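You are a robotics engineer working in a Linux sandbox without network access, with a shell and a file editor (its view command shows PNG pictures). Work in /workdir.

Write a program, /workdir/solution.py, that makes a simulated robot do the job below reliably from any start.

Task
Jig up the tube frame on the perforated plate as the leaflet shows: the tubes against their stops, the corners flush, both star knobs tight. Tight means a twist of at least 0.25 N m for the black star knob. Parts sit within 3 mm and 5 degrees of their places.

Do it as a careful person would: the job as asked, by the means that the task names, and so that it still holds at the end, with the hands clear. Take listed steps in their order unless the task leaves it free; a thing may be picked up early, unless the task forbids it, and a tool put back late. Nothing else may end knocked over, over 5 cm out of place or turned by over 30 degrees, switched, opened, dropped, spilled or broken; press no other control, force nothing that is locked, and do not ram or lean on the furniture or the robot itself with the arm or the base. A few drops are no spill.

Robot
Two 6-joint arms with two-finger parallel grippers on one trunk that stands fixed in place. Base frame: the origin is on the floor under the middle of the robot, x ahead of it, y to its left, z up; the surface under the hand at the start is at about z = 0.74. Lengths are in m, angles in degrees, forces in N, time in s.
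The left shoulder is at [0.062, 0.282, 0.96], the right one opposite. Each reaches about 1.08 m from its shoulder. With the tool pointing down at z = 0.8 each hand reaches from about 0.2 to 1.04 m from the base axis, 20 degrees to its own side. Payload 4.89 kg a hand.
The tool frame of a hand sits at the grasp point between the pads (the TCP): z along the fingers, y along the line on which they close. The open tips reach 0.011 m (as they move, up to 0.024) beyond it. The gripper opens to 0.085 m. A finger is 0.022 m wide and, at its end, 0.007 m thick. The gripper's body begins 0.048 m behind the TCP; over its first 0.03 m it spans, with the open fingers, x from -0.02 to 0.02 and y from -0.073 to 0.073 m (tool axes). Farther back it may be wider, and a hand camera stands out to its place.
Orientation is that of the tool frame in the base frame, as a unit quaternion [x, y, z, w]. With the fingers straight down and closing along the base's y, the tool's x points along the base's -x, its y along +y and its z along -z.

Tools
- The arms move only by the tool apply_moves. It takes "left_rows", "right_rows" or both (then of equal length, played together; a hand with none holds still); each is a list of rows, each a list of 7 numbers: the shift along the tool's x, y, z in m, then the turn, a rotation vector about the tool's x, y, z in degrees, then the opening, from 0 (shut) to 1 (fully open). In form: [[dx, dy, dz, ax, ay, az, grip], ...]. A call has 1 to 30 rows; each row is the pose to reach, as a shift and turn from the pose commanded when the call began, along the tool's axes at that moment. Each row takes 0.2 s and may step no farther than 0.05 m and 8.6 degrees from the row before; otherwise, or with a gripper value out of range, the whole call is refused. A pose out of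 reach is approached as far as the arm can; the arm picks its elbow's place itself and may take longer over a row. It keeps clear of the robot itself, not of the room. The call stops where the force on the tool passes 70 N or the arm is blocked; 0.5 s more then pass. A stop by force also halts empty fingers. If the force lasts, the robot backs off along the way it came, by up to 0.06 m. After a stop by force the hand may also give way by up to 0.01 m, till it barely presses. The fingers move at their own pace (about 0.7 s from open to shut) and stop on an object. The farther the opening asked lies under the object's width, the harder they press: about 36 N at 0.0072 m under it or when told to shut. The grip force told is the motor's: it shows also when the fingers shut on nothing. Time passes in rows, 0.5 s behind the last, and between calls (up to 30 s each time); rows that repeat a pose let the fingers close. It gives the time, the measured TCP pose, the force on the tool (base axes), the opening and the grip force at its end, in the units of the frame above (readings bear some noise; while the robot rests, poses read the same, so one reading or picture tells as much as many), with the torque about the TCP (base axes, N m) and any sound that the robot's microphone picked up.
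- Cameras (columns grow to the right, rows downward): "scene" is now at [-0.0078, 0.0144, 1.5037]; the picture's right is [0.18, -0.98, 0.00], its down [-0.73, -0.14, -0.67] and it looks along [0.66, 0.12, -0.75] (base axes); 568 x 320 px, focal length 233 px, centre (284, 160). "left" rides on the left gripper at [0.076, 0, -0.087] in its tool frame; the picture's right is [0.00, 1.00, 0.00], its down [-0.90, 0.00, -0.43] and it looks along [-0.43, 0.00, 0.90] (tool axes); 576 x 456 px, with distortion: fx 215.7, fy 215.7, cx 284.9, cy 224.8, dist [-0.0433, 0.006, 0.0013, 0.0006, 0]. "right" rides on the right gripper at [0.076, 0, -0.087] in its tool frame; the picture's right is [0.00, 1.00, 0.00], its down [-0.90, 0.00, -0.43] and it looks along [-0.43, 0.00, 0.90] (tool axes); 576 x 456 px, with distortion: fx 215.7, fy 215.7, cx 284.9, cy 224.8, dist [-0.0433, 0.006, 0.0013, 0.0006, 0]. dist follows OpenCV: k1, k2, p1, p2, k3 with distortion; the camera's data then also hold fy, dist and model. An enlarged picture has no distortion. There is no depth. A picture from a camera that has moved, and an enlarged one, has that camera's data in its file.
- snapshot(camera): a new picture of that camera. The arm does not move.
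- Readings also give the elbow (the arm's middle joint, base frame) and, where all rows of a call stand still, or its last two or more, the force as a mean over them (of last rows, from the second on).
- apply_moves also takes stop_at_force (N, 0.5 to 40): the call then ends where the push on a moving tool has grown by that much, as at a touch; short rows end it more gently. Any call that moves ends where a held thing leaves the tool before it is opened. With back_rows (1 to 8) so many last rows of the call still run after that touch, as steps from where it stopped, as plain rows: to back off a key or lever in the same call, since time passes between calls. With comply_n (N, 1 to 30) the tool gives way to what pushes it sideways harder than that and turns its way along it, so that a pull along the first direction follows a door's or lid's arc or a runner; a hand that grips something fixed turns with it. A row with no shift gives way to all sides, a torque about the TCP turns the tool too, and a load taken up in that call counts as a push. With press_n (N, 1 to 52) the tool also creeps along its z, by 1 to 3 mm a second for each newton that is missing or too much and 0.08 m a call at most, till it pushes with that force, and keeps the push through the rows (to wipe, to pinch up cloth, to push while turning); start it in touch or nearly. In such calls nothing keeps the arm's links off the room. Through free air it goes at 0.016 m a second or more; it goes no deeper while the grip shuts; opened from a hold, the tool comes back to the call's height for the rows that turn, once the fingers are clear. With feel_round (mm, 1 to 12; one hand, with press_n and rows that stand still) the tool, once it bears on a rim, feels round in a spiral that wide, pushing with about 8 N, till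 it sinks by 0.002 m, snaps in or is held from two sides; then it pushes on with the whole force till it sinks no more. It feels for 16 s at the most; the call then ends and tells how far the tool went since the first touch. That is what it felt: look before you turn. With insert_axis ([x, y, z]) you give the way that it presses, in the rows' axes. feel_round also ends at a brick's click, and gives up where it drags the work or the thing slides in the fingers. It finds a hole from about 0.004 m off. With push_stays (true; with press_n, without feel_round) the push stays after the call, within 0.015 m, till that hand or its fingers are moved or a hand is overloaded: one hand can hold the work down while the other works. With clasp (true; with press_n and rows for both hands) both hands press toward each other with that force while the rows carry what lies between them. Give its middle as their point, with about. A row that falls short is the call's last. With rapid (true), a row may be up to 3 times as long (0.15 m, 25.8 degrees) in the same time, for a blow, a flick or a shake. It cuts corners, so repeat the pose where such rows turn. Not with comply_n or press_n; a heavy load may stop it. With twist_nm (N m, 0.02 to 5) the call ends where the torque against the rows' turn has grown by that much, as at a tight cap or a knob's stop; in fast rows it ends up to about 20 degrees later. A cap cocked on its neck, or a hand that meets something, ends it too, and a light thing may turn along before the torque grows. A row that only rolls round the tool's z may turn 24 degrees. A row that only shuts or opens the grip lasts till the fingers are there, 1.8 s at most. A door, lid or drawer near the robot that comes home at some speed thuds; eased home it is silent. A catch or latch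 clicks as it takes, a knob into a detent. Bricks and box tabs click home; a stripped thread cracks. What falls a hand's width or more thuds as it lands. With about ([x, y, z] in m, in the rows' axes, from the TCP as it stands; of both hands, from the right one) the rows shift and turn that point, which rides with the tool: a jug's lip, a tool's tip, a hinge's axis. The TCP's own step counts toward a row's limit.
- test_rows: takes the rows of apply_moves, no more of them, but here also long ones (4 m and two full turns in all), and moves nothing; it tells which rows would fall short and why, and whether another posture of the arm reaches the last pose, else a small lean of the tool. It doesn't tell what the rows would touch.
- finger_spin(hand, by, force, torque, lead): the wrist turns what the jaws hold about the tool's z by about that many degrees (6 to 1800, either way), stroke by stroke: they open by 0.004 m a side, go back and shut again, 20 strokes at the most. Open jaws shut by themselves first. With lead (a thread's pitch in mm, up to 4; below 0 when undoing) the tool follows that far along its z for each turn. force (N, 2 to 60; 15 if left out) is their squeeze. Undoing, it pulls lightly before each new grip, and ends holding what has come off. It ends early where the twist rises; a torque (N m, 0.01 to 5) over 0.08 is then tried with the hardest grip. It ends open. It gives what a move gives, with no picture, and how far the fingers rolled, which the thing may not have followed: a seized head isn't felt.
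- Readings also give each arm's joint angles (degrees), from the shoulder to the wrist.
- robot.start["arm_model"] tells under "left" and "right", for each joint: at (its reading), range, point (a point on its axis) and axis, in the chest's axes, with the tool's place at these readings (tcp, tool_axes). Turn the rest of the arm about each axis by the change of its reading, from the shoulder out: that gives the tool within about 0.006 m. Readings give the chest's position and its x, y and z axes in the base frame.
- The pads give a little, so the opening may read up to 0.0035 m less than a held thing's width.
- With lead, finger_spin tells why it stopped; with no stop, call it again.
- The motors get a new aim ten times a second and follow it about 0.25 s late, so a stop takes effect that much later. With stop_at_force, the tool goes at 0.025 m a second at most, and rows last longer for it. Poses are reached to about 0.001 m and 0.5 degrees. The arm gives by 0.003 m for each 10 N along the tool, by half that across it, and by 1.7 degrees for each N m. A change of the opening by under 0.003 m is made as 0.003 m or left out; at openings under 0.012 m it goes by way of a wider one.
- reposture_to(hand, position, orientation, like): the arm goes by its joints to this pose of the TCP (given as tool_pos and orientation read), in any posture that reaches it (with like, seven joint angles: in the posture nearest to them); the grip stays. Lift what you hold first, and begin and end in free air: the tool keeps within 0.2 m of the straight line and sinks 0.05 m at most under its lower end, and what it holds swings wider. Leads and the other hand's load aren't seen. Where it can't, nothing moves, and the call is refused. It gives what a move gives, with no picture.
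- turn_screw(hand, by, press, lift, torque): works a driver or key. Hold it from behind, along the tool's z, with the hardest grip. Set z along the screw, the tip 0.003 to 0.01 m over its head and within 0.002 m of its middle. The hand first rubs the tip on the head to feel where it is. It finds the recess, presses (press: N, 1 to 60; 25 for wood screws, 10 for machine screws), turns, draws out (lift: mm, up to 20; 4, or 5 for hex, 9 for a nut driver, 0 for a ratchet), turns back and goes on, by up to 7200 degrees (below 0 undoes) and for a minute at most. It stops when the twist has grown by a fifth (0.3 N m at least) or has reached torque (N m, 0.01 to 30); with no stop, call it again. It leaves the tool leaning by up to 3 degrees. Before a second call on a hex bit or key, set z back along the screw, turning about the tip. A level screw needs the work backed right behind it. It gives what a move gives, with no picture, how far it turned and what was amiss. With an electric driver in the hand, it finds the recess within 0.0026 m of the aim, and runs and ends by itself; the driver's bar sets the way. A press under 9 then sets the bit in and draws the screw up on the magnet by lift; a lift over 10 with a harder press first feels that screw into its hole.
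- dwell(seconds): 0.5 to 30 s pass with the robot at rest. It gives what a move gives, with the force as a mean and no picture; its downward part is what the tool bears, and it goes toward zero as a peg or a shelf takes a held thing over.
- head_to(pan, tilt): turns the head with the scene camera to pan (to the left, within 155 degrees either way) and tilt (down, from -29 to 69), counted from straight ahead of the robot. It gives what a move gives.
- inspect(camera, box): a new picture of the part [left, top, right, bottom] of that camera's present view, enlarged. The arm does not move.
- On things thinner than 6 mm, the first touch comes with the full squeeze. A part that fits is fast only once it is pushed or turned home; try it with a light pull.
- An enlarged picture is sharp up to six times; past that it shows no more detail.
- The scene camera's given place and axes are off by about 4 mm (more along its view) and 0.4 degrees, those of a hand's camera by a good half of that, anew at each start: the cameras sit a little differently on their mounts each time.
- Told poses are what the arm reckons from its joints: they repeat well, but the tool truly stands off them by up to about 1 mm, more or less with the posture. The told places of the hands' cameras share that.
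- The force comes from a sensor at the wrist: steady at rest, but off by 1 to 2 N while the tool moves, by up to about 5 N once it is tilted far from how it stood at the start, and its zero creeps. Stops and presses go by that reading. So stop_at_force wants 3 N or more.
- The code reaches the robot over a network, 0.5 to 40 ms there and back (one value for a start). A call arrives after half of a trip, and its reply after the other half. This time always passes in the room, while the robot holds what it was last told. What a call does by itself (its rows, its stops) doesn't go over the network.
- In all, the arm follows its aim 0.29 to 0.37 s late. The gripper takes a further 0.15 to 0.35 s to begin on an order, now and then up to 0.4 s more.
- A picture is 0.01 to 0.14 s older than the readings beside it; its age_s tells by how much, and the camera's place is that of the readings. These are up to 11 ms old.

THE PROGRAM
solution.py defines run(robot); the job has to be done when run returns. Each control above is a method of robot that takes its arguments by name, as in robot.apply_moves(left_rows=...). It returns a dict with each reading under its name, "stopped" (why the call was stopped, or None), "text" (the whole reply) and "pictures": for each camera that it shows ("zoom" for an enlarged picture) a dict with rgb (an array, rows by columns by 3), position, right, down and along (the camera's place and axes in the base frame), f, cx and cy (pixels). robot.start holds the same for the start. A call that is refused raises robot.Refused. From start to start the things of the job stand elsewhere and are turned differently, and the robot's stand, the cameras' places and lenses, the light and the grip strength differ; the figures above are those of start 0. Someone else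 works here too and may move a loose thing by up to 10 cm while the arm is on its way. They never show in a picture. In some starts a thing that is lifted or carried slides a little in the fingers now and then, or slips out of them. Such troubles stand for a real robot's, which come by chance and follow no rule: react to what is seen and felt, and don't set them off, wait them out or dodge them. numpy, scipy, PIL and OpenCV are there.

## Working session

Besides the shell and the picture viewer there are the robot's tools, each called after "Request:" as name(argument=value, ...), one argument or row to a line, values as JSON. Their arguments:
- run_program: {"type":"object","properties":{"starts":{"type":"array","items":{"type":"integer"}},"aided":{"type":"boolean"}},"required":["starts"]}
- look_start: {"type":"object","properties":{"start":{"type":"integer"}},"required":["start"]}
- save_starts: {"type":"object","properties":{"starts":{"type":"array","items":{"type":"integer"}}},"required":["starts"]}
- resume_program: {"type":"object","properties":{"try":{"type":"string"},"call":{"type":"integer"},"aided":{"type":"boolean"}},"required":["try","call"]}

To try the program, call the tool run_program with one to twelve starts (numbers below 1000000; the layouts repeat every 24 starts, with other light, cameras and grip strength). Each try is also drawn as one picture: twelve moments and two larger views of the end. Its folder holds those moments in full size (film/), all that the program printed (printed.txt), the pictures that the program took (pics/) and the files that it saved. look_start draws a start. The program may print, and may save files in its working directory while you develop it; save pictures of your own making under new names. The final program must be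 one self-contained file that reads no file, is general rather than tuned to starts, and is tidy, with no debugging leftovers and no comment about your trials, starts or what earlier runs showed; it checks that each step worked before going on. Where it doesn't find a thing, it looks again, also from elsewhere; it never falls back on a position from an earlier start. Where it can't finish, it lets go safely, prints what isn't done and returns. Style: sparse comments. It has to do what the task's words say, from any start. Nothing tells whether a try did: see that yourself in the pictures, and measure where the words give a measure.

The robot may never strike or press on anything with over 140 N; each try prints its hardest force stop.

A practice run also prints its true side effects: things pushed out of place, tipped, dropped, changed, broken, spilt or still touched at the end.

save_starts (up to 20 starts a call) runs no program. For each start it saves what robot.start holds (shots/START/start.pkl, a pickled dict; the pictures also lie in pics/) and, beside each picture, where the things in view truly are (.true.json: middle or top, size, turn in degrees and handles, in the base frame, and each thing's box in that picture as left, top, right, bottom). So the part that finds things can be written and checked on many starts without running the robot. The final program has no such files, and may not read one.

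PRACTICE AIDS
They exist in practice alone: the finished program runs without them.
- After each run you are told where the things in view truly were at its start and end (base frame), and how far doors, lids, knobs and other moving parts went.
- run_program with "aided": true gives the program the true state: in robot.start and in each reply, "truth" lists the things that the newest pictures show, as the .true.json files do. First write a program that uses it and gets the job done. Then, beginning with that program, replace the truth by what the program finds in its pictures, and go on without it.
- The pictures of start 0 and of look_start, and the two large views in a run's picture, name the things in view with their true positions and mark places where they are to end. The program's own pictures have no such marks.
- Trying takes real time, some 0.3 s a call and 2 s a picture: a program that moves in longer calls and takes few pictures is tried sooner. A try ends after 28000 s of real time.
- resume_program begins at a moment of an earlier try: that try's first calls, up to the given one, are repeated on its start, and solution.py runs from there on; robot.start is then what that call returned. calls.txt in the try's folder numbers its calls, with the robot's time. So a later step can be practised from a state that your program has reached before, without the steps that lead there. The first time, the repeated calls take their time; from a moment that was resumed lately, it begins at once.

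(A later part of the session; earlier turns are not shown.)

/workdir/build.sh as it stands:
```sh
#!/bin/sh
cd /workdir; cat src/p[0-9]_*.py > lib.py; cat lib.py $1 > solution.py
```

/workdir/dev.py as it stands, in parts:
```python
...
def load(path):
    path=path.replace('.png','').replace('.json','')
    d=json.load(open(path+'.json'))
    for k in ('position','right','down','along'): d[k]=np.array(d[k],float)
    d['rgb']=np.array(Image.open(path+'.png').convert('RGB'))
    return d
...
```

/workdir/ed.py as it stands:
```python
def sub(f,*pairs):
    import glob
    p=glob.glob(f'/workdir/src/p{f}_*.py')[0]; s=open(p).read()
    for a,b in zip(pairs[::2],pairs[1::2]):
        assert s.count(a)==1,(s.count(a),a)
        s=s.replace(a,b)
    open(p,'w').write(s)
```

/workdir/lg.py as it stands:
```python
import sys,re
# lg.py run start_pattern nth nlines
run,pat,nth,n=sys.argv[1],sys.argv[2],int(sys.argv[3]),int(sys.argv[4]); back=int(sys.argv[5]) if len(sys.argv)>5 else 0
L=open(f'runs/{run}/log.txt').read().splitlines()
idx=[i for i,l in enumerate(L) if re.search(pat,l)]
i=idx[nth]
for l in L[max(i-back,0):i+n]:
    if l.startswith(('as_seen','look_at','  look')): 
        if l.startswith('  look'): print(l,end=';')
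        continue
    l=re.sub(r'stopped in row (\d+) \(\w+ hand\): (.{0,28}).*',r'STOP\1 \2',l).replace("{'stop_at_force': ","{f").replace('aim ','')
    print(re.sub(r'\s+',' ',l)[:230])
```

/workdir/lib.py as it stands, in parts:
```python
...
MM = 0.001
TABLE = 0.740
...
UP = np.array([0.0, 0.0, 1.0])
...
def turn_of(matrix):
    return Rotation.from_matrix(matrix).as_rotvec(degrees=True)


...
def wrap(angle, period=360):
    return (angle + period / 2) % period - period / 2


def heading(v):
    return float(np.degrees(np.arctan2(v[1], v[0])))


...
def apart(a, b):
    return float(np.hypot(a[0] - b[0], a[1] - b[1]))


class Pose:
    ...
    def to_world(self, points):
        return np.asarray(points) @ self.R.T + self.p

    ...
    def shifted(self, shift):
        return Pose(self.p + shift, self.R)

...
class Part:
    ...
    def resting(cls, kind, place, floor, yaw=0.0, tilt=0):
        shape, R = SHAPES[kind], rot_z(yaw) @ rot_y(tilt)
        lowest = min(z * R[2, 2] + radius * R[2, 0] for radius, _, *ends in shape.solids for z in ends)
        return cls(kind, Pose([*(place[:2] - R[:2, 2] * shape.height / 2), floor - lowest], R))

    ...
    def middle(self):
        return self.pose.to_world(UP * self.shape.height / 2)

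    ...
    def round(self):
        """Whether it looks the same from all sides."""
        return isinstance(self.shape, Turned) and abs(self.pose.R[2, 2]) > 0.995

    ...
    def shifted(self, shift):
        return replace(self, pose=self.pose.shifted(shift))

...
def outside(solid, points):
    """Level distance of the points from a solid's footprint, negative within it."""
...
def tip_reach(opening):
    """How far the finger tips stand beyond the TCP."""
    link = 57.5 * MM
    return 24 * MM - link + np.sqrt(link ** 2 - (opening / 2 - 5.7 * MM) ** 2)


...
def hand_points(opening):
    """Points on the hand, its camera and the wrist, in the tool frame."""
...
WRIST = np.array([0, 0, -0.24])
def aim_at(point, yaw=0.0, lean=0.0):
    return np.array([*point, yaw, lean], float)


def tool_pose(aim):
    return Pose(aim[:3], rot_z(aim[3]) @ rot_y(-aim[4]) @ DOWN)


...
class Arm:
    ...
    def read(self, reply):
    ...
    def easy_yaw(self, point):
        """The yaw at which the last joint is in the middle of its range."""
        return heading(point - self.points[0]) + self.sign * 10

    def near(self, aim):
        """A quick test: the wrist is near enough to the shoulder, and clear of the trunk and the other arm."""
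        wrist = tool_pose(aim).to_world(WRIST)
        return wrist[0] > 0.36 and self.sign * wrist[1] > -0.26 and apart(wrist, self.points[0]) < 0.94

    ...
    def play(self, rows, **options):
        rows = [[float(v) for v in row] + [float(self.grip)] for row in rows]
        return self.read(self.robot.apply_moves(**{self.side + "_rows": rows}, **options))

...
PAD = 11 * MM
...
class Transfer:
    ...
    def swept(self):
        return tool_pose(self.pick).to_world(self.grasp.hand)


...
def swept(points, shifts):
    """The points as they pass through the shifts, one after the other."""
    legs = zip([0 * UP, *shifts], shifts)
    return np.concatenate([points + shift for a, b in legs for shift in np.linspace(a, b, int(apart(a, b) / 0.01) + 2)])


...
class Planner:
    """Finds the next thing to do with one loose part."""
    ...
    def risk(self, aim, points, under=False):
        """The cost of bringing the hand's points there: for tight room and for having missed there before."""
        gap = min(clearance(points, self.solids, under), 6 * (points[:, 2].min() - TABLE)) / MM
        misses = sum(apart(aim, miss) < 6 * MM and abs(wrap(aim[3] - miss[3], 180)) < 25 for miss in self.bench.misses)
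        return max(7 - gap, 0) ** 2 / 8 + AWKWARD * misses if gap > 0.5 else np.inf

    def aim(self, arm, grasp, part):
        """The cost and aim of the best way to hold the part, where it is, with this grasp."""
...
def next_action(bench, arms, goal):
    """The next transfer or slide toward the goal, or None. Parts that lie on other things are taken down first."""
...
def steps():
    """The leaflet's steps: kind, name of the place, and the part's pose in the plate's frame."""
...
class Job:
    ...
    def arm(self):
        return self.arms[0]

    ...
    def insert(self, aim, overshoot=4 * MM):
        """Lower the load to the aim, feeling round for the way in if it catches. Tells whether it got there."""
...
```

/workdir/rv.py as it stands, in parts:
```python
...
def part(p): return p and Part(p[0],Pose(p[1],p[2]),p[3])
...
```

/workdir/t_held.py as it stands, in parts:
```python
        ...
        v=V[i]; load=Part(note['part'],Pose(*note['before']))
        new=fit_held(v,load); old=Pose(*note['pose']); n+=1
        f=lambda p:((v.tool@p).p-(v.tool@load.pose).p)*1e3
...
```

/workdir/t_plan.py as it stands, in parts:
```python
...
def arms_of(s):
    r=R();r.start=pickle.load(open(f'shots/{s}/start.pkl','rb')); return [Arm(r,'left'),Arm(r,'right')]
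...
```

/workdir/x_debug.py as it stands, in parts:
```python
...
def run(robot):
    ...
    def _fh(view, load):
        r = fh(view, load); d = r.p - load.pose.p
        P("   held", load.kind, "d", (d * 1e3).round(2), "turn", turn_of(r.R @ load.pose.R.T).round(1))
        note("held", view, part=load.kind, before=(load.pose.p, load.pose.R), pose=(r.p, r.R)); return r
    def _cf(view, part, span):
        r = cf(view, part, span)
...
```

```bash
cd /workdir; cat > t_a.py <<'E'
from t_plan import *
D=[]
for s in range(12):
    B=pickle.load(open(f'v/bench{s}.pkl','rb'))
    for p in B.loose: D.append((min(apart(p.middle,(.062,k*.282)) for k in (1,-1)),apart(p.middle,(0,0)),p.kind,s,p.middle[:2].round(3)))
for d in sorted(D,key=lambda d:-d[0])[:14]: print(round(d[0],3),round(d[1],3),*d[2:])
arms=arms_of(8); B=pickle.load(open(f'v/bench8.pkl','rb')); B.leaflet=None
G={k:Part(k,B.plate@pose) for k,_,pose in steps()[::-1]}
for kind in ('ring','knob','pin','stop','bar','short tube','cross plate'):
  out=[]
  for yaw in ((0,45,90) if kind in ('bar','short tube','cross plate') else (0,)):
    y=-.35 if kind in ('short tube','cross plate') else .35
    for x in np.arange(.94,1.12,.01):
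        B.loose=[Part.resting(kind,np.array([x,y,0]),TABLE,yaw)]
        if next_action(B,arms,G[kind]) is None: break
    out.append((yaw,round(x-.01-.062,3)))
  print(kind,out,flush=True)
E
OMP_NUM_THREADS=1 timeout 560 python t_a.py
```

```text
0.971 1.114 knob 5 [1.018 0.451]
0.963 1.091 pin 5 [1.019 0.389]
0.96 1.048 knob 3 [1.021 0.238]
0.957 1.019 pin 1 [1.009 0.143]
0.946 1.105 ring 8 [0.979 0.512]
0.946 1.044 knob 1 [1.008 0.271]
0.929 1.019 ring 11 [0.99  0.241]
0.92 1.024 knob 8 [0.982 0.288]
0.92 1.053 ring 1 [0.975 0.399]
0.91 1.088 bar 5 [0.923 0.576]
0.903 0.937 pin 1 [ 0.936 -0.053]
0.901 1.06 short tube 1 [ 0.938 -0.493]
0.892 1.018 short tube 8 [ 0.951 -0.363]
0.877 0.952 knob 1 [0.934 0.185]
ring [(0, np.float64(0.988))]
knob [(0, np.float64(0.998))]
pin [(0, np.float64(0.998))]
stop [(0, np.float64(1.008))]
bar [(0, np.float64(1.048)), (45, np.float64(0.988)), (90, np.float64(0.918))]
short tube [(0, np.float64(1.048)), (45, np.float64(1.008)), (90, np.float64(0.918))]
cross plate [(0, np.float64(0.998)), (45, np.float64(0.968)), (90, np.float64(0.918))]
```

```bash
cd /workdir; cat > /tmp/e.py <<'E'
import sys; sys.path.insert(0,'/workdir')
from ed import sub
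sub(4,'''    def row_to(self, aim):
''','''    def press_down(self, rows, **options):
        self.play(rows, press_n=10, insert_axis=[float(v) for v in self.tool.R.T @ -UP], **options)

    def row_to(self, aim):
''')
sub(6,'''            down = arm.tool.R.T @ -UP
            arm.play(np.zeros((3, 6)), press_n=10, feel_round=4, insert_axis=[float(v) for v in down])
''','''            arm.press_down(np.zeros((3, 6)), feel_round=4)
''',
'''        arm.play(np.outer(shares, np.r_[arm.tool.R.T @ shift, 0, 0, 0]), press_n=10)
''','''        arm.press_down(np.outer(shares, np.r_[arm.tool.R.T @ shift, 0, 0, 0]))
''')
sub(5,'(0, 12, -12, 20 if kind == "ring" else 24)','(0, 12, -12, 20 if kind == "ring" else 24, 35)',
'''.mean(0) + UP * tip_reach(0)
''','''.mean(0)
''',
'''            for arm, lead, yaw in product(self.arms, (0, 8, 18), (0, 90)):
                easy, shift = arm.easy_yaw(crown), way * distance
                pick = aim_at(crown + lead * MM * way, easy + wrap(heading(way) + yaw - easy, 180))
                hand = swept(tool_pose(pick).to_world(hand_points(0.0)), [shift])
                cost = lead / 4 + self.risk(pick, hand)
''','''            for arm, (lead, lean), yaw in product(self.arms, ((0, 0), (8, 0), (18, 0), (0, 35)), (0, 90)):
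                easy, shift = arm.easy_yaw(crown), way * distance
                pick = aim_at(crown + lead * MM * way, easy + wrap(heading(way) + yaw - easy, 180), lean)
                pick = shifted(pick, -tool_pose(pick).R @ [PAD * np.sign(lean), 0, tip_reach(0)])
                hand = swept(tool_pose(pick).to_world(hand_points(0.0)), [shift])
                cost = lead / 4 + lean / 7 + self.risk(pick, hand)
''',
'islice(filter(fits, slides), 12)','islice(filter(fits, slides), 24)')
E
python /tmp/e.py; sh build.sh; sed -i 's/np.arange(.94,1.12,.01)/np.arange(.98,1.2,.02)/; s/x-.01-.062/x-.02-.062/; s/^for d in sorted.*$//' t_a.py;  time OMP_NUM_THREADS=1 timeout 560 python t_a.py
```

```text
ring [(0, np.float64(1.038))]
knob [(0, np.float64(1.038))]
pin [(0, np.float64(1.038))]
stop [(0, np.float64(1.038))]
bar [(0, np.float64(1.038)), (45, np.float64(1.018)), (90, np.float64(1.018))]
short tube [(0, np.float64(1.078)), (45, np.float64(1.038)), (90, np.float64(1.018))]
cross plate [(0, np.float64(1.018)), (45, np.float64(1.018)), (90, np.float64(1.018))]
real	1m10.837s
user	1m10.741s
sys	0m0.055s
```

```bash
cd /workdir; cat > x_far.py <<'E'


# ======== development: plan with a shortened reach
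_run3 = run
def run(robot):
    S = dict(on=0, limit=1); near = Arm.near; G = globals()
    Arm.near = lambda self, aim: near(self, aim) and (not S["on"] or apart(tool_pose(aim).to_world(WRIST), self.points[0]) < S["limit"] or aim[2] > .80 and outside(S["slab"], aim[:3]) < 0)
    def limited(f):
        def g(*a):
            S["on"] += 1
            try: return f(*a)
            finally: S["on"] -= 1
        return g
    na = limited(G["next_action"])
    def _na(bench, arms, goal):
        S["slab"] = bench.slab
        D = [min(apart(p.middle, a.points[0]) for a in arms) for p in bench.loose if p.kind == goal.kind]
        S.setdefault(goal.kind, max(D + [0]) - .115); S["limit"] = max(S[goal.kind], .55) if goal.kind != "long tube" else 1
        a = na(bench, arms, goal)
        if a is None: S["limit"] = 1; a = na(bench, arms, goal); print("FULL", goal.kind)
        if a and (isinstance(a, Slide) or abs(a.pick[4]) > 30 and not a.part.tilt): print(type(a).__name__, a.part.kind, a.pick.round(3), getattr(a, "shifts", None) or a.place.round(3))
        return a
    G["next_action"] = _na; Planner.transfer = limited(Planner.transfer)
    _run2(robot) if "_run2" in G else _run3(robot)
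E
cat src/p[0-9]_*.py > lib.py; cat lib.py x_debug.py x_far.py > solution.py
```

```text
(no output)
```

Request:
run_program(
  starts=[97,99,104,105],
  aided=true,
)

```text
start 97: the program crashed; ended at 82 s after 44 calls; force stops 0; side effects: jig stop is still touched; picture: runs/028_start97/film.png
truly, at the start (base frame, m): silver stop middle [0.67, 0.23, 0.766], turned -90.0 degrees; silver stop middle [0.67, 0.18, 0.766], turned -90.0 degrees; silver stop middle [0.72, 0.23, 0.766], turned -90.0 degrees; silver stop middle [0.72, 0.18, 0.766], turned -90.0 degrees; silver stop middle [0.77, 0.23, 0.766], turned -90.0 degrees; silver stop middle [0.8, 0.137, 0.76], turned 101.0 degrees; brass locating pin middle [1.008, 0.143, 0.764], turned -10.0 degrees; brass locating pin middle [0.937, -0.052, 0.764], turned 89.0 degrees; long square tube middle [0.763, -0.272, 0.752], turned 4.0 degrees; short square tube middle [0.702, -0.403, 0.752], turned -5.0 degrees; orange clamp bar middle [0.806, 0.296, 0.746], turned 92.0 degrees; thrust ring middle [0.623, 0.147, 0.744], turned -52.0 degrees; long square tube middle [0.766, -0.334, 0.752], turned 1.0 degrees; short square tube middle [0.94, -0.491, 0.752], turned -174.0 degrees; orange clamp bar middle [0.781, 0.437, 0.746], turned 134.0 degrees; thrust ring middle [0.974, 0.399, 0.744], turned -82.0 degrees
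truly, at the end (base frame, m): silver stop middle [0.67, 0.23, 0.766], turned -90.0 degrees; silver stop middle [0.67, 0.18, 0.766], turned -90.0 degrees; silver stop middle [0.72, 0.23, 0.766], turned -90.0 degrees; silver stop middle [0.695, 0.05, 0.815], turned -75.0 degrees; silver stop middle [0.77, 0.23, 0.766], turned -90.0 degrees; silver stop middle [0.8, 0.137, 0.76], turned 101.0 degrees; brass locating pin middle [1.008, 0.143, 0.764], turned -10.0 degrees; brass locating pin middle [0.937, -0.052, 0.764], turned 89.0 degrees; long square tube middle [0.763, -0.272, 0.752], turned 4.0 degrees; short square tube middle [0.702, -0.403, 0.752], turned -5.0 degrees; orange clamp bar middle [0.806, 0.296, 0.746], turned 92.0 degrees; thrust ring middle [0.623, 0.147, 0.744], turned -52.0 degrees; long square tube middle [0.766, -0.334, 0.752], turned 1.0 degrees; short square tube middle [0.94, -0.491, 0.752], turned -174.0 degrees; orange clamp bar middle [0.781, 0.437, 0.746], turned 134.0 degrees; thrust ring middle [0.974, 0.399, 0.744], turned -82.0 degrees
Traceback (most recent call last):
  File "solution.py", line 2010, in run
    _run2(robot) if "_run2" in G else _run3(robot)
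                                      ~~~~~^^^^^^^
  File "solution.py", line 1984, in run
    try: _run(Tap())
         ~~~~^^^^^^^
  File "solution.py", line 1901, in run
    stage()
    ~~~~~^^
  File "solution.py", line 1886, in work
    self.proceed(goal)
    ~~~~~~~~~~~~^^^^^^
  File "solution.py", line 1872, in proceed
    self.step_toward(goal)
    ~~~~~~~~~~~~~~~~^^^^^^
  File "solution.py", line 1956, in g
    try: r = f(self, *a, **k)
             ~^^^^^^^^^^^^^^^
  File "solution.py", line 1822, in step_toward
    self.fit_in(taken.place, goal)
    ~~~~~~~~~~~^^^^^^^^^^^^^^^^^^^
  File "solution.py", line 1956, in g
    try: r = f(self, *a, **k)
             ~^^^^^^^^^^^^^^^
  File "solution.py", line 1735, in fit_in
    self.load = Part(goal.kind, fit_held(view, gripped)[reading])
                                ~~~~~~~~^^^^^^^^^^^^^^^
  File "solution.py", line 1974, in _fh
    r = fh(view, load); d = r.p - load.pose.p
                            ^^^
AttributeError: 'list' object has no attribute 'p'

start 99: the program crashed; ended at 79 s after 43 calls; force stops 0; side effects: jig stop is still touched; picture: runs/028_start99/film.png
truly, at the start (base frame, m): silver stop middle [0.741, 0.328, 0.76], turned -97.0 degrees; silver stop middle [0.62, 0.18, 0.766], turned -90.0 degrees; silver stop middle [0.67, 0.23, 0.766], turned -90.0 degrees; silver stop middle [0.67, 0.18, 0.766], turned -90.0 degrees; silver stop middle [0.812, 0.252, 0.76], turned -128.0 degrees; silver stop middle [0.72, 0.18, 0.766], turned -90.0 degrees; brass locating pin middle [0.578, 0.105, 0.764], turned -47.0 degrees; brass locating pin middle [0.605, -0.098, 0.764], turned 16.0 degrees; long square tube middle [0.711, -0.256, 0.752], turned 10.0 degrees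; short square tube middle [0.692, -0.457, 0.752], turned -23.0 degrees; orange clamp bar middle [0.841, 0.513, 0.746], turned -99.0 degrees; thrust ring middle [0.897, 0.215, 0.744], turned -72.0 degrees; long square tube middle [0.695, -0.365, 0.752], turned 12.0 degrees; short square tube middle [0.876, -0.449, 0.752], turned 3.0 degrees; orange clamp bar middle [0.713, 0.416, 0.746], turned 105.0 degrees; thrust ring middle [0.629, 0.299, 0.744], turned 142.0 degrees
truly, at the end (base frame, m): silver stop middle [0.741, 0.328, 0.76], turned -97.0 degrees; silver stop middle [0.644, 0.05, 0.813], turned -98.0 degrees; silver stop middle [0.67, 0.23, 0.766], turned -90.0 degrees; silver stop middle [0.67, 0.18, 0.766], turned -90.0 degrees; silver stop middle [0.812, 0.252, 0.76], turned -128.0 degrees; silver stop middle [0.72, 0.18, 0.766], turned -90.0 degrees; brass locating pin middle [0.578, 0.105, 0.764], turned -47.0 degrees; brass locating pin middle [0.605, -0.098, 0.764], turned 16.0 degrees; long square tube middle [0.711, -0.256, 0.752], turned 10.0 degrees; short square tube middle [0.692, -0.457, 0.752], turned -23.0 degrees; orange clamp bar middle [0.841, 0.513, 0.746], turned -99.0 degrees; thrust ring middle [0.897, 0.215, 0.744], turned -72.0 degrees; long square tube middle [0.695, -0.365, 0.752], turned 12.0 degrees; short square tube middle [0.876, -0.449, 0.752], turned 3.0 degrees; orange clamp bar middle [0.713, 0.416, 0.746], turned 105.0 degrees; thrust ring middle [0.629, 0.299, 0.744], turned 142.0 degrees
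Traceback (most recent call last):
  File "solution.py", line 2010, in run
    _run2(robot) if "_run2" in G else _run3(robot)
                                      ~~~~~^^^^^^^
  File "solution.py", line 1984, in run
    try: _run(Tap())
         ~~~~^^^^^^^
  File "solution.py", line 1901, in run
    stage()
    ~~~~~^^
  File "solution.py", line 1886, in work
    self.proceed(goal)
    ~~~~~~~~~~~~^^^^^^
  File "solution.py", line 1872, in proceed
    self.step_toward(goal)
    ~~~~~~~~~~~~~~~~^^^^^^
  File "solution.py", line 1956, in g
    try: r = f(self, *a, **k)
             ~^^^^^^^^^^^^^^^
  File "solution.py", line 1822, in step_toward
    self.fit_in(taken.place, goal)
    ~~~~~~~~~~~^^^^^^^^^^^^^^^^^^^
  File "solution.py", line 1956, in g
    try: r = f(self, *a, **k)
             ~^^^^^^^^^^^^^^^
  File "solution.py", line 1735, in fit_in
    self.load = Part(goal.kind, fit_held(view, gripped)[reading])
                                ~~~~~~~~^^^^^^^^^^^^^^^
  File "solution.py", line 1974, in _fh
    r = fh(view, load); d = r.p - load.pose.p
                            ^^^
AttributeError: 'list' object has no attribute 'p'

start 104: the program crashed; ended at 83 s after 44 calls; force stops 0; side effects: jig stop is still touched; picture: runs/028_start104/film.png
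truly, at the start (base frame, m): silver stop middle [0.67, 0.28, 0.766], turned -90.0 degrees; silver stop middle [0.619, 0.098, 0.752], turned -63.0 degrees; silver stop middle [0.72, 0.28, 0.766], turned -90.0 degrees; silver stop middle [0.72, 0.23, 0.766], turned -90.0 degrees; silver stop middle [0.77, 0.28, 0.766], turned -90.0 degrees; silver stop middle [0.77, 0.23, 0.766], turned -90.0 degrees; brass locating pin middle [0.927, 0.41, 0.764], turned 131.0 degrees; brass locating pin middle [0.854, 0.225, 0.764], turned -162.0 degrees; long square tube middle [0.763, -0.207, 0.752], turned 12.0 degrees; short square tube middle [0.717, -0.384, 0.752], turned -14.0 degrees; orange clamp bar middle [0.792, 0.366, 0.746], turned -90.0 degrees; thrust ring middle [0.674, 0.516, 0.744], turned -17.0 degrees; long square tube middle [0.884, -0.298, 0.752], turned -1.0 degrees; short square tube middle [0.95, -0.363, 0.752], turned 18.0 degrees; orange clamp bar middle [0.748, 0.432, 0.746], turned -91.0 degrees; drilled cross plate middle [0.817, -0.541, 0.745], turned 12.0 degrees
truly, at the end (base frame, m): silver stop middle [0.695, 0.099, 0.813], turned -105.0 degrees; silver stop middle [0.619, 0.098, 0.752], turned -63.0 degrees; silver stop middle [0.72, 0.28, 0.766], turned -90.0 degrees; silver stop middle [0.72, 0.23, 0.766], turned -90.0 degrees; silver stop middle [0.77, 0.28, 0.766], turned -90.0 degrees; silver stop middle [0.77, 0.23, 0.766], turned -90.0 degrees; brass locating pin middle [0.854, 0.225, 0.764], turned -162.0 degrees; long square tube middle [0.763, -0.207, 0.752], turned 12.0 degrees; short square tube middle [0.717, -0.384, 0.752], turned -14.0 degrees; orange clamp bar middle [0.792, 0.366, 0.746], turned -90.0 degrees; thrust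 ring middle [0.674, 0.516, 0.744], turned -17.0 degrees; long square tube middle [0.884, -0.298, 0.752], turned -1.0 degrees; short square tube middle [0.95, -0.363, 0.752], turned 18.0 degrees; orange clamp bar middle [0.748, 0.432, 0.746], turned -91.0 degrees; drilled cross plate middle [0.817, -0.541, 0.745], turned 12.0 degrees; black star knob middle [0.981, 0.286, 0.753], turned 110.0 degrees
Traceback (most recent call last):
  File "solution.py", line 2010, in run
    _run2(robot) if "_run2" in G else _run3(robot)
                                      ~~~~~^^^^^^^
  File "solution.py", line 1984, in run
    try: _run(Tap())
         ~~~~^^^^^^^
  File "solution.py", line 1901, in run
    stage()
    ~~~~~^^
  File "solution.py", line 1886, in work
    self.proceed(goal)
    ~~~~~~~~~~~~^^^^^^
  File "solution.py", line 1872, in proceed
    self.step_toward(goal)
    ~~~~~~~~~~~~~~~~^^^^^^
  File "solution.py", line 1956, in g
    try: r = f(self, *a, **k)
             ~^^^^^^^^^^^^^^^
  File "solution.py", line 1822, in step_toward
    self.fit_in(taken.place, goal)
    ~~~~~~~~~~~^^^^^^^^^^^^^^^^^^^
  File "solution.py", line 1956, in g
    try: r = f(self, *a, **k)
             ~^^^^^^^^^^^^^^^
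  File "solution.py", line 1735, in fit_in
    self.load = Part(goal.kind, fit_held(view, gripped)[reading])
                                ~~~~~~~~^^^^^^^^^^^^^^^
  File "solution.py", line 1974, in _fh
    r = fh(view, load); d = r.p - load.pose.p
                            ^^^
AttributeError: 'list' object has no attribute 'p'

start 105: the program crashed; ended at 82 s after 44 calls; force stops 0; side effects: jig stop is still touched; picture: runs/028_start105/film.png
truly, at the start (base frame, m): silver stop middle [0.513, 0.296, 0.76], turned 105.0 degrees; silver stop middle [0.57, 0.28, 0.766], turned -90.0 degrees; silver stop middle [0.62, 0.33, 0.766], turned -90.0 degrees; silver stop middle [0.624, 0.238, 0.76], turned -155.0 degrees; silver stop middle [0.67, 0.33, 0.766], turned -90.0 degrees; silver stop middle [0.67, 0.28, 0.766], turned -90.0 degrees; brass locating pin middle [0.733, 0.432, 0.764], turned -127.0 degrees; brass locating pin middle [0.609, 0.535, 0.764], turned -168.0 degrees; long square tube middle [0.701, -0.151, 0.752], turned 8.0 degrees; short square tube middle [0.68, -0.328, 0.752], turned 3.0 degrees; orange clamp bar middle [0.874, 0.566, 0.746], turned 146.0 degrees; thrust ring middle [0.834, 0.451, 0.744], turned -88.0 degrees; long square tube middle [0.762, -0.23, 0.752], turned 1.0 degrees; short square tube middle [0.854, -0.314, 0.752], turned -47.0 degrees; orange clamp bar middle [0.606, 0.432, 0.746], turned 78.0 degrees; thrust ring middle [0.672, 0.569, 0.744], turned 81.0 degrees
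truly, at the end (base frame, m): silver stop middle [0.513, 0.296, 0.76], turned 105.0 degrees; silver stop middle [0.596, 0.15, 0.813], turned -98.0 degrees; silver stop middle [0.62, 0.33, 0.766], turned -90.0 degrees; silver stop middle [0.624, 0.238, 0.76], turned -155.0 degrees; silver stop middle [0.67, 0.33, 0.766], turned -90.0 degrees; silver stop middle [0.67, 0.28, 0.766], turned -90.0 degrees; brass locating pin middle [0.733, 0.432, 0.764], turned -127.0 degrees; brass locating pin middle [0.609, 0.535, 0.764], turned -168.0 degrees; long square tube middle [0.701, -0.151, 0.752], turned 8.0 degrees; short square tube middle [0.68, -0.328, 0.752], turned 3.0 degrees; orange clamp bar middle [0.874, 0.566, 0.746], turned 146.0 degrees; long square tube middle [0.762, -0.23, 0.752], turned 1.0 degrees; short square tube middle [0.854, -0.314, 0.752], turned -47.0 degrees; orange clamp bar middle [0.606, 0.432, 0.746], turned 78.0 degrees; thrust ring middle [0.672, 0.569, 0.744], turned 81.0 degrees; drilled cross plate middle [0.732, -0.426, 0.745], turned -177.0 degrees
Traceback (most recent call last):
  File "solution.py", line 2010, in run
    _run2(robot) if "_run2" in G else _run3(robot)
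                                      ~~~~~^^^^^^^
  File "solution.py", line 1984, in run
    try: _run(Tap())
         ~~~~^^^^^^^
  File "solution.py", line 1901, in run
    stage()
    ~~~~~^^
  File "solution.py", line 1886, in work
    self.proceed(goal)
    ~~~~~~~~~~~~^^^^^^
  File "solution.py", line 1872, in proceed
    self.step_toward(goal)
    ~~~~~~~~~~~~~~~~^^^^^^
  File "solution.py", line 1956, in g
    try: r = f(self, *a, **k)
             ~^^^^^^^^^^^^^^^
  File "solution.py", line 1822, in step_toward
    self.fit_in(taken.place, goal)
    ~~~~~~~~~~~^^^^^^^^^^^^^^^^^^^
  File "solution.py", line 1956, in g
    try: r = f(self, *a, **k)
             ~^^^^^^^^^^^^^^^
  File "solution.py", line 1735, in fit_in
    self.load = Part(goal.kind, fit_held(view, gripped)[reading])
                                ~~~~~~~~^^^^^^^^^^^^^^^
  File "solution.py", line 1974, in _fh
    r = fh(view, load); d = r.p - load.pose.p
                            ^^^
AttributeError: 'list' object has no attribute 'p'
```

```bash
cd /workdir; python - <<'E'
s=open('x_debug.py').read()
s=s.replace("r = fh(view, load); d = r.p - load.pose.p","both = fh(view, load); r = both[0]; d = r.p - load.pose.p").replace('pose=(r.p, r.R)); return r\n    def _cf','pose=(r.p, r.R)); return both\n    def _cf').replace('''turn_of(r.R @ load.pose.R.T).round(1))''','''turn_of(r.R @ load.pose.R.T).round(1), "alt", ((both[1].p - load.pose.p) * 1e3).round(1))''')
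open('x_debug.py','w').write(s)
E
sed -i 's/new=fit_held(v,load)/new=fit_held(v,load)[0]/' t_held.py
grep -n "both" x_debug.py; cat lib.py x_debug.py x_far.py > solution.py
```

```text
68:        both = fh(view, load); r = both[0]; d = r.p - load.pose.p
69:        P("   held", load.kind, "d", (d * 1e3).round(2), "turn", turn_of(r.R @ load.pose.R.T).round(1), "alt", ((both[1].p - load.pose.p) * 1e3).round(1))
70:        note("held", view, part=load.kind, before=(load.pose.p, load.pose.R), pose=(r.p, r.R)); return both
```

Request:
run_program(
  starts=[97,99,104,105],
  aided=true,
)

```text
start 97: the program ran to its end; ended at 1019 s after 560 calls; force stops 0; side effects: none; picture: runs/029_start97/film.png
truly, at the start (base frame, m): silver stop middle [0.67, 0.23, 0.766], turned -90.0 degrees; silver stop middle [0.67, 0.18, 0.766], turned -90.0 degrees; silver stop middle [0.72, 0.23, 0.766], turned -90.0 degrees; silver stop middle [0.72, 0.18, 0.766], turned -90.0 degrees; silver stop middle [0.77, 0.23, 0.766], turned -90.0 degrees; silver stop middle [0.8, 0.137, 0.76], turned 101.0 degrees; brass locating pin middle [1.008, 0.143, 0.764], turned -10.0 degrees; brass locating pin middle [0.937, -0.052, 0.764], turned 89.0 degrees; long square tube middle [0.763, -0.272, 0.752], turned 4.0 degrees; short square tube middle [0.702, -0.403, 0.752], turned -5.0 degrees; orange clamp bar middle [0.806, 0.296, 0.746], turned 92.0 degrees; thrust ring middle [0.623, 0.147, 0.744], turned -52.0 degrees; long square tube middle [0.766, -0.334, 0.752], turned 1.0 degrees; short square tube middle [0.94, -0.491, 0.752], turned -174.0 degrees; orange clamp bar middle [0.781, 0.437, 0.746], turned 134.0 degrees; thrust ring middle [0.974, 0.399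, 0.744], turned -82.0 degrees
truly, at the end (base frame, m): silver stop middle [0.695, -0.15, 0.784], turned -112.0 degrees; silver stop middle [0.695, 0.05, 0.784], turned -80.0 degrees; silver stop middle [0.795, 0.1, 0.784], turned -89.0 degrees; silver stop middle [0.895, 0.05, 0.784], turned -156.0 degrees; silver stop middle [0.795, -0.2, 0.784], turned 170.0 degrees; silver stop middle [0.895, -0.15, 0.784], turned 34.0 degrees; brass locating pin middle [0.745, -0.05, 0.788], turned -27.0 degrees; brass locating pin middle [0.845, -0.05, 0.788], turned 104.0 degrees; long square tube middle [0.87, -0.05, 0.794], turned 90.0 degrees; short square tube middle [0.796, 0.075, 0.794], turned 0.0 degrees; orange clamp bar middle [0.795, -0.151, 0.813], turned 90.0 degrees; thrust ring middle [0.795, 0.05, 0.823], turned -52.0 degrees; long square tube middle [0.72, -0.05, 0.794], turned 90.0 degrees; short square tube middle [0.794, -0.176, 0.794], turned -179.0 degrees; orange clamp bar middle [0.796, 0.05, 0.813], turned 90.0 degrees; thrust ring middle [0.794, -0.15, 0.823], turned -119.0 degrees
stopped in row 4 (left hand): the held thing left the tool; the commanded pose is now the measured one; looking again
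STUDY stop g0.52 at [-68 234  37] -> stop t33 m1.46 | true t34 err [0 0 0]
FULL stop
Transfer stop [  0.739   0.192   0.799  33.316 -33.208] [ 0.726  0.47   0.787 15.4    0.   ]
FULL stop
Slide stop [  0.8     0.143   0.767  90.4   -15.   ] [array([ 0.14 ,  0.001, -0.   ]), array([0.14 , 0.001, 0.   ])]
FULL stop
Transfer stop [ 0.932  0.129  0.789 45.4   35.   ] [  0.885  -0.145   0.813 -22.1    35.   ]
Transfer pin [ 0.995  0.144  0.793 -7.1   35.   ] [  0.733  -0.045   0.817 -22.1    35.   ]
Slide cross plate [  0.724  -0.598   0.776 -44.999  35.   ] [array([-0.0849,  0.0849,  0.    ])]
the cross plate is no longer there; looking again
STUDY cross plate g0.73 at [-149 -470    5] -> cross plate t0 m1.31
Transfer ring [ 0.966  0.398  0.767  7.9   35.   ] [  0.789  -0.146   0.846 -29.6    35.   ]
Transfer knob [ 0.997  0.271  0.778  0.4   35.   ] [  0.786  -0.144   0.875 -29.6    35.   ]
The frame is jigged up and both knobs are tight.

start 99: the program ran to its end; ended at 808 s after 460 calls; force stops 0; side effects: none; picture: runs/029_start99/film.png
truly, at the start (base frame, m): silver stop middle [0.741, 0.328, 0.76], turned -97.0 degrees; silver stop middle [0.62, 0.18, 0.766], turned -90.0 degrees; silver stop middle [0.67, 0.23, 0.766], turned -90.0 degrees; silver stop middle [0.67, 0.18, 0.766], turned -90.0 degrees; silver stop middle [0.812, 0.252, 0.76], turned -128.0 degrees; silver stop middle [0.72, 0.18, 0.766], turned -90.0 degrees; brass locating pin middle [0.578, 0.105, 0.764], turned -47.0 degrees; brass locating pin middle [0.605, -0.098, 0.764], turned 16.0 degrees; long square tube middle [0.711, -0.256, 0.752], turned 10.0 degrees; short square tube middle [0.692, -0.457, 0.752], turned -23.0 degrees; orange clamp bar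 middle [0.841, 0.513, 0.746], turned -99.0 degrees; thrust ring middle [0.897, 0.215, 0.744], turned -72.0 degrees; long square tube middle [0.695, -0.365, 0.752], turned 12.0 degrees; short square tube middle [0.876, -0.449, 0.752], turned 3.0 degrees; orange clamp bar middle [0.713, 0.416, 0.746], turned 105.0 degrees; thrust ring middle [0.629, 0.299, 0.744], turned 142.0 degrees
truly, at the end (base frame, m): silver stop middle [0.845, 0.05, 0.784], turned -112.0 degrees; silver stop middle [0.645, 0.05, 0.784], turned -98.0 degrees; silver stop middle [0.745, -0.2, 0.784], turned -146.0 degrees; silver stop middle [0.645, -0.15, 0.784], turned -99.0 degrees; silver stop middle [0.845, -0.15, 0.784], turned -158.0 degrees; silver stop middle [0.745, 0.1, 0.784], turned -111.0 degrees; brass locating pin middle [0.695, -0.05, 0.788], turned -55.0 degrees; brass locating pin middle [0.795, -0.05, 0.788], turned 31.0 degrees; long square tube middle [0.67, -0.05, 0.794], turned 90.0 degrees; short square tube middle [0.746, 0.075, 0.794], turned 0.0 degrees; orange clamp bar middle [0.744, -0.15, 0.813], turned -90.0 degrees; thrust ring middle [0.745, -0.15, 0.823], turned -92.0 degrees; long square tube middle [0.82, -0.049, 0.794], turned 90.0 degrees; short square tube middle [0.745, -0.176, 0.794], turned 0.0 degrees; orange clamp bar middle [0.745, 0.049, 0.813], turned 90.0 degrees; thrust ring middle [0.745, 0.049, 0.823], turned 127.0 degrees
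Transfer stop [ 0.8    0.252  0.789 -0.109 35.   ] [  0.834  -0.145   0.813 -30.109  35.   ]
Transfer pin [ 0.591 -0.098  0.793 -0.109 35.   ] [ 0.781 -0.054  0.817 14.891 35.   ]
Slide long tube [  0.711  -0.256   0.789 -79.851   0.   ] [array([ 0.0044, -0.0246,  0.    ])]
Slide cross plate [  0.685  -0.56    0.776 -33.429  35.   ] [array([-0.0138, -0.0209,  0.    ])]
Transfer ring [ 0.888  0.216  0.767 -7.609 35.   ] [  0.737  -0.146   0.846 -30.109  35.   ]
Transfer knob [ 1.009  0.237  0.778 -0.109 35.   ] [  0.734  -0.144   0.875 -30.109  35.   ]
The frame is jigged up and both knobs are tight.

start 104: the program ran to its end; ended at 1307 s after 699 calls; force stops 0; side effects: none; picture: runs/029_start104/film.png
truly, at the start (base frame, m): silver stop middle [0.67, 0.28, 0.766], turned -90.0 degrees; silver stop middle [0.619, 0.098, 0.752], turned -63.0 degrees; silver stop middle [0.72, 0.28, 0.766], turned -90.0 degrees; silver stop middle [0.72, 0.23, 0.766], turned -90.0 degrees; silver stop middle [0.77, 0.28, 0.766], turned -90.0 degrees; silver stop middle [0.77, 0.23, 0.766], turned -90.0 degrees; brass locating pin middle [0.927, 0.41, 0.764], turned 131.0 degrees; brass locating pin middle [0.854, 0.225, 0.764], turned -162.0 degrees; long square tube middle [0.763, -0.207, 0.752], turned 12.0 degrees; short square tube middle [0.717, -0.384, 0.752], turned -14.0 degrees; orange clamp bar middle [0.792, 0.366, 0.746], turned -90.0 degrees; thrust ring middle [0.674, 0.516, 0.744], turned -17.0 degrees; long square tube middle [0.884, -0.298, 0.752], turned -1.0 degrees; short square tube middle [0.95, -0.363, 0.752], turned 18.0 degrees; orange clamp bar middle [0.748, 0.432, 0.746], turned -91.0 degrees; drilled cross plate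 middle [0.817, -0.541, 0.745], turned 12.0 degrees
truly, at the end (base frame, m): silver stop middle [0.695, 0.1, 0.784], turned -103.0 degrees; silver stop middle [0.795, -0.15, 0.784], turned 27.0 degrees; silver stop middle [0.695, -0.1, 0.784], turned -100.0 degrees; silver stop middle [0.795, 0.15, 0.784], turned -100.0 degrees; silver stop middle [0.895, 0.1, 0.784], turned -90.0 degrees; silver stop middle [0.895, -0.1, 0.784], turned -102.0 degrees; brass locating pin middle [0.845, 0.0, 0.788], turned 102.0 degrees; brass locating pin middle [0.745, 0.0, 0.788], turned -177.0 degrees; long square tube middle [0.72, 0.0, 0.794], turned 90.0 degrees; short square tube middle [0.795, 0.125, 0.794], turned -1.0 degrees; orange clamp bar middle [0.795, -0.1, 0.813], turned -90.0 degrees; thrust ring middle [0.795, 0.1, 0.823], turned -54.0 degrees; long square tube middle [0.87, 0.001, 0.794], turned 90.0 degrees; short square tube middle [0.795, -0.125, 0.794], turned 0.0 degrees; orange clamp bar middle [0.795, 0.1, 0.813], turned -90.0 degrees; thrust ring middle [0.796, -0.101, 0.823], turned 133.0 degrees
Transfer stop [ 0.757  0.233  0.795 -7.645 35.   ] [  0.883  -0.096   0.813 -22.645  35.   ]
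Transfer pin [ 0.912  0.409  0.793  7.355 35.   ] [  0.832   0.005   0.817 -22.645  35.   ]
Slide long tube [  0.763  -0.207   0.789 -78.28    0.   ] [array([ 0.0051, -0.0245,  0.    ])]
Slide cross plate [ 0.812 -0.541  0.776 11.588 35.   ] [array([-0.1176, -0.0241,  0.    ])]
Transfer ring [ 0.969  0.509  0.767 14.855 35.   ] [  0.786  -0.097   0.846 -22.645  35.   ]
the ring was missed; looking again
the hand fell short; looking again
the hand fell short; looking again
the hand fell short; looking again
STUDY ring g0.71 at [237 531   4] -> ring t0 m1.41 | true t0 err [0 0 0]
FULL ring
stopped in row 14 (left hand): the held thing left the tool; the commanded pose is now the measured one; looking again
STUDY ring g0.68 at [166 215   4] -> ring t0 m1.43 | true t180 err [0 1 0]
Transfer knob [  0.921   0.216   0.778 -60.145  35.   ] [ 0.833  0.476  0.778 14.855 35.   ]
Transfer ring [  0.953   0.219   0.767 -30.145  35.   ] [  0.786  -0.097   0.846 -22.645  35.   ]
the knob was missed; looking again
STUDY knob g0.80 at [-14 470  13] -> knob t0 m1.22
Transfer knob [ 0.968  0.287  0.778 -0.145 35.   ] [  0.784  -0.094   0.875 -30.145  35.   ]
The frame is jigged up and both knobs are tight.

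start 105: the program ran to its end; ended at 1201 s after 650 calls; force stops 0; side effects: none; picture: runs/029_start105/film.png
truly, at the start (base frame, m): silver stop middle [0.513, 0.296, 0.76], turned 105.0 degrees; silver stop middle [0.57, 0.28, 0.766], turned -90.0 degrees; silver stop middle [0.62, 0.33, 0.766], turned -90.0 degrees; silver stop middle [0.624, 0.238, 0.76], turned -155.0 degrees; silver stop middle [0.67, 0.33, 0.766], turned -90.0 degrees; silver stop middle [0.67, 0.28, 0.766], turned -90.0 degrees; brass locating pin middle [0.733, 0.432, 0.764], turned -127.0 degrees; brass locating pin middle [0.609, 0.535, 0.764], turned -168.0 degrees; long square tube middle [0.701, -0.151, 0.752], turned 8.0 degrees; short square tube middle [0.68, -0.328, 0.752], turned 3.0 degrees; orange clamp bar middle [0.874, 0.566, 0.746], turned 146.0 degrees; thrust ring middle [0.834, 0.451, 0.744], turned -88.0 degrees; long square tube middle [0.762, -0.23, 0.752], turned 1.0 degrees; short square tube middle [0.854, -0.314, 0.752], turned -47.0 degrees; orange clamp bar middle [0.606, 0.432, 0.746], turned 78.0 degrees; thrust ring middle [0.672, 0.569, 0.744], turned 81.0 degrees
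truly, at the end (base frame, m): silver stop middle [0.595, -0.05, 0.784], turned 80.0 degrees; silver stop middle [0.595, 0.15, 0.784], turned -100.0 degrees; silver stop middle [0.695, 0.2, 0.784], turned -120.0 degrees; silver stop middle [0.795, -0.05, 0.784], turned -169.0 degrees; silver stop middle [0.795, 0.15, 0.784], turned -99.0 degrees; silver stop middle [0.695, -0.1, 0.784], turned -100.0 degrees; brass locating pin middle [0.745, 0.05, 0.788], turned -148.0 degrees; brass locating pin middle [0.645, 0.05, 0.788], turned 147.0 degrees; long square tube middle [0.62, 0.05, 0.794], turned 90.0 degrees; short square tube middle [0.695, 0.175, 0.794], turned 0.0 degrees; orange clamp bar middle [0.694, -0.05, 0.813], turned 90.0 degrees; thrust ring middle [0.695, -0.051, 0.823], turned -128.0 degrees; long square tube middle [0.77, 0.051, 0.794], turned 90.0 degrees; short square tube middle [0.694, -0.076, 0.794], turned 1.0 degrees; orange clamp bar middle [0.695, 0.15, 0.813], turned 90.0 degrees; thrust ring middle [0.696, 0.15, 0.823], turned 44.0 degrees
FULL stop
FULL stop
Slide stop [  0.624   0.239   0.767  90.006 -15.   ] [array([-0.1, -0. ,  0. ]), array([-0.1, -0. ,  0. ])]
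Transfer pin [ 0.719  0.43   0.793  7.506 35.   ] [  0.731   0.053   0.817 -14.994  35.   ]
something is in the way of the long tube; looking again
STUDY long tube g0.73 at [ 130 -256   12] -> long tube t0 m1.70 | true t0 err [0 0 0]
Slide long tube [ 0.7   -0.151  0.789 98.015  0.   ] [array([ 0.0035, -0.0248,  0.    ])]
Slide short tube [ 0.85  -0.314  0.791 -2.475 35.   ] [array([-0.05  ,  0.0022,  0.    ])]
Slide cross plate [ 0.728 -0.427  0.776  2.714 35.   ] [array([-0.1199, -0.0057,  0.    ])]
the cross plate is no longer there; looking again
STUDY cross plate g0.75 at [ -79 -482    5] -> cross plate t0 m1.77
Slide bar [ 0.87   0.565  0.778 11.226 35.   ] [array([-0.0245, -0.0049,  0.    ])]
the bar is no longer there; looking again
STUDY bar g0.79 at [150 491  10] -> bar t3 m1.79 | true t3 err [ 0  0 -1]
Slide bar [  0.812   0.471   0.786 -24.652  35.   ] [array([-0.0227,  0.0104,  0.    ])]
the bar is no longer there; looking again
STUDY bar g0.78 at [137 498   6] -> bar t0 m1.82 | true t0 err [1 0 0]
Transfer ring [ 0.826  0.449  0.767 15.006 35.   ] [  0.687  -0.046   0.846 -29.994  35.   ]
Transfer knob [ 0.877  0.352  0.778  7.506 35.   ] [  0.684  -0.044   0.875 -29.994  35.   ]
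The frame is jigged up and both knobs are tight.
```

```bash
cd /workdir; python lg.py 029_start104 "ring was missed" 0 52 12 | grep -v "^ <"; echo -----;  python lg.py 029_start104 "knob was missed" 0 2 12
```

```text
step_toward <ring [ 0.7943 -0.1004 0.8235] b0.0 t0 m0.00>
take [left <ring [0.9774 0.5116 0.7445] b0.0 t0 m0.62> pick[ 0.9688 0.5093 0.767 14.8549 35. ] place[ 0.7861 -0.097 0.846 -22.6451 35. ] open0.038 c5.4]
 t550.7 l n11 [0.9683 0.5101 0.8782] [15.1 35.1] w37.7 F[-1.7 -0.4 2.6] T[-0.01 -0.03 0. ] 
 t552.4 l n5 [0.9687 0.509 0.8264] [14.9 34.9] w37.7 F[-1.6 -1. 3. ] T[0.07 0. 0.07] 
  look #68; confirmed <ring [0.976 0.5109 0.7445] b0.0 t0 m0.83> d [-1.48 -0.74 0. ]
 -> look_at [0. 0. 0.]
 t554.0 l n4 [0.9669 0.5087 0.7855] [14.8 34.9] w37.7 F[-1.5 -0.4 2.8] T[0. 0. 0.01] 
 t556.1 l n7 {f6} [0.9676 0.5087 0.7674] [14.9 34.8] w37.7 F[-1.4 -0.7 2.8] T[0.03 0.04 0.03] 
 t557.6 l n1 [0.9676 0.5087 0.7673] [14.9 34.8] w0.0 F[-1.9 -0.7 2.1] T[ 0.05 -0.09 0.04] 
 t559.1 l n1 [0.9676 0.5087 0.7673] [14.9 34.8] w38.0 F[-1.8 -0.7 2. ] T[ 0.04 -0.08 0.06] 
 ! take Surprise('the ring was missed')
 ! step_toward Surprise('the ring was missed')
look_again 0
empty_hand
 t561.1 l n7 [0.9674 0.508 0.9502] [14.9 34.8] w38.0 F[-1.4 0.4 2.3] T[-0.07 -0.02 -0.05] 
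 t565.0 l n15 [0.7936 0.0192 1.0473] [0. 0.1] w84.8 F[0.1 1.2 0.8] T[-0.15 0.01 0.01] 
  look #69; t567.4 l n8 [0.7952 0.2403 1.0492] [-0. 0.1] w84.8 F[0.6 0.5 1. ] T[-0.04 0.08 -0.01] 
 t568.6 l n3 [0.7943 0.2391 1.0503] [-0. 0.1] w84.8 F[-0.2 0.5 0.6] T[-0.03 -0.03 0. ] 
  look #70; t570.8 l n7 [0.9318 0.2727 1.0492] [ 0. 10.] w84.8 F[-0.3 0.4 0.9] T[-0.07 -0.02 0. ] 
  look #71; t573.3 l n8 [0.943 0.4758 1.0502] [-0.1 9.1] w84.8 F[0.3 0.6 1.5] T[-0.07 0.08 0. ] 
  look #72; t575.5 l n7 [0.7944 0.4791 1.0496] [-0.1 0.1] w84.8 F[ 0.4 -0.1 0.5] T[ 0.03 0.06 -0.01] 
  look #73; t578.7 l n12 [0.4199 0.6193 1.0494] [-0.1 0.2] w84.8 F[0.8 0.4 0.5] T[-0.04 0.1 0.02] 
 t583.4 r n19 [ 0.8857 -0.0626 1.0492] [ 0.1 13.4] w85.3 F[-0.5 -0.4 -0.3] T[ 0.05 -0.09 0. ] 
  look #74; t585.8 r n8 [ 0.7943 -0.2406 1.0497] [-0. -0.1] w85.3 F[ 0. -0.2 -0.6] T[ 0.03 0.03 -0.01] 
  look #75; t588.0 r n7 [ 0.9314 -0.2751 1.0502] [ 0.1 10.6] w85.3 F[-0.5 -0.6 -0.2] T[ 0.07 -0.08 0.01] 
  look #76; t590.4 r n8 [ 0.9423 -0.4758 1.0496] [0. 9.3] w85.3 F[-0.3 -0.4 -0.7] T[ 0.04 -0.05 0. ] 
  look #77; t592.6 r n7 [ 0.7942 -0.48 1.0505] [-0.2 -0.1] w85.3 F[ 0.4 -0.6 -0.9] T[ 0.11 0.08 -0.02] 
  look #78;search 10x#69
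study 1x<ring [1.0306 0.5296 0.7445] b0.0 t0 m0.70>
 t597.5 r n12 [ 0.4206 -0.6202 1.0508] [-0.2 -0.1] w85.3 F[ 0.7 -0.4 -0.5] T[ 0.07 0.11 -0.01] 
 t601.4 l n15 [0.9667 0.6302 0.9683] [ 0.1 11.6] w84.8 F[-0.7 -0.1 1.1] T[ 0. -0.07 0. ] 
  look #79; t602.6 l n11 [0.9657 0.6297 0.9688] [0.1 9.2] w84.8 F[-0.5 0.3 1.3] T[-0.04 -0.05 0. ] 
 ! study Surprise('the hand fell short')
 ! search Surprise('the hand fell short')
 ! look_again Surprise('the hand fell short')
look_again -0.025
empty_hand
 t603.6 l n2 [0.9657 0.6295 0.9686] [0.1 9.2] w84.8 F[-0.7 0.3 1.3] T[-0.03 -0.08 0. ] 
 t608.2 l n18 [ 0.7704 -0.0062 1.0462] [0.5 0. ] w84.8 F[-0.3 0.8 1.3] T[-0.1 -0.06 0.03] 
  look #80; t610.5 l n8 [0.7713 0.2147 1.051 ] [-0.1 -0. ] w84.8 F[ 0. -0.1 0.8] T[ 0.02 -0.01 0. ] 
  look #81; t612.7 l n7 [0.9193 0.2484 1.0497] [-0.1 8.8] w84.8 F[-0.4 -0.2 1.6] T[ 0.04 -0.02 0.01] 
  look #82; t615.1 l n8 [0.9294 0.4518 1.0499] [-0.2 7.8] w84.8 F[-0.2 1.4 0.9] T[-0.19 -0.04 -0.04] 
  look #83; t617.3 l n7 [0.77 0.4542 1.0506] [-0. -0.2] w84.8 F[0.2 0.5 1. ] T[-0.05 0.01 0.02] 
  look #84; t620.6 l n12 [0.4196 0.6193 1.0489] [0. 0.2] w84.8 F[ 0.3 -0.3 1.1] T[0.06 0.06 0. ] 
 t625.3 r n19 [ 0.8699 -0.0338 1.0524] [ 0.1 11.8] w85.3 F[-0.6 -1. -0.4] T[ 0.12 -0.1 0.02] 
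  look #85;
-----
step_toward <knob [0.7949 0.0996 0.85 ] b0.0 t0 m0.00>
take [left <knob [0.8446 0.4796 0.753 ] b0.0 t0 m0.00> pick[ 0.8446 0.4796 0.7751 14.8549 0. ] place[ 0.7949 0.0996 0.8721 -15.1451 0. ] open0.054 c0.0]
 t902.1 l n14 [0.8439 0.4799 0.8795] [14.7 0.1] w54.1 F[0.4 0. 1.1] T[ 0.04 0.03 -0.01] 
 t903.6 l n4 [0.8449 0.4794 0.8346] [14.7 -0.3] w54.1 F[-0.1 0.3 0.7] T[-0.03 -0.02 0.02] 
  look #140; confirmed <knob [0.8433 0.4794 0.753 ] b0.0 t0 m0.70> d [-1.33 -0.16 0. ]
 -> look_at [0. 0. 0.]
 t905.3 l n4 [0.844 0.4788 0.7982] [15.2 0.2] w54.1 F[0.3 0.7 1.7] T[-0.08 0.01 0.01] 
 t907.5 l n8 {f6} [0.8431 0.4798 0.7746] [14.9 0. ] w54.1 F[0.3 0.5 1.1] T[-0.04 0.04 0.02] 
 t909.2 l n1 [0.8431 0.4798 0.7746] [14.9 0. ] w0.0 F[0.3 0.3 1. ] T[-0.02 0.03 0.03] 
 t910.9 l n1 [0.8431 0.4798 0.7746] [14.9 0. ] w54.9 F[0.1 0.2 1.2] T[0. 0.01 0.03] 
 ! take Surprise('the knob was missed')
 ! step_toward Surprise('the knob was missed')
```

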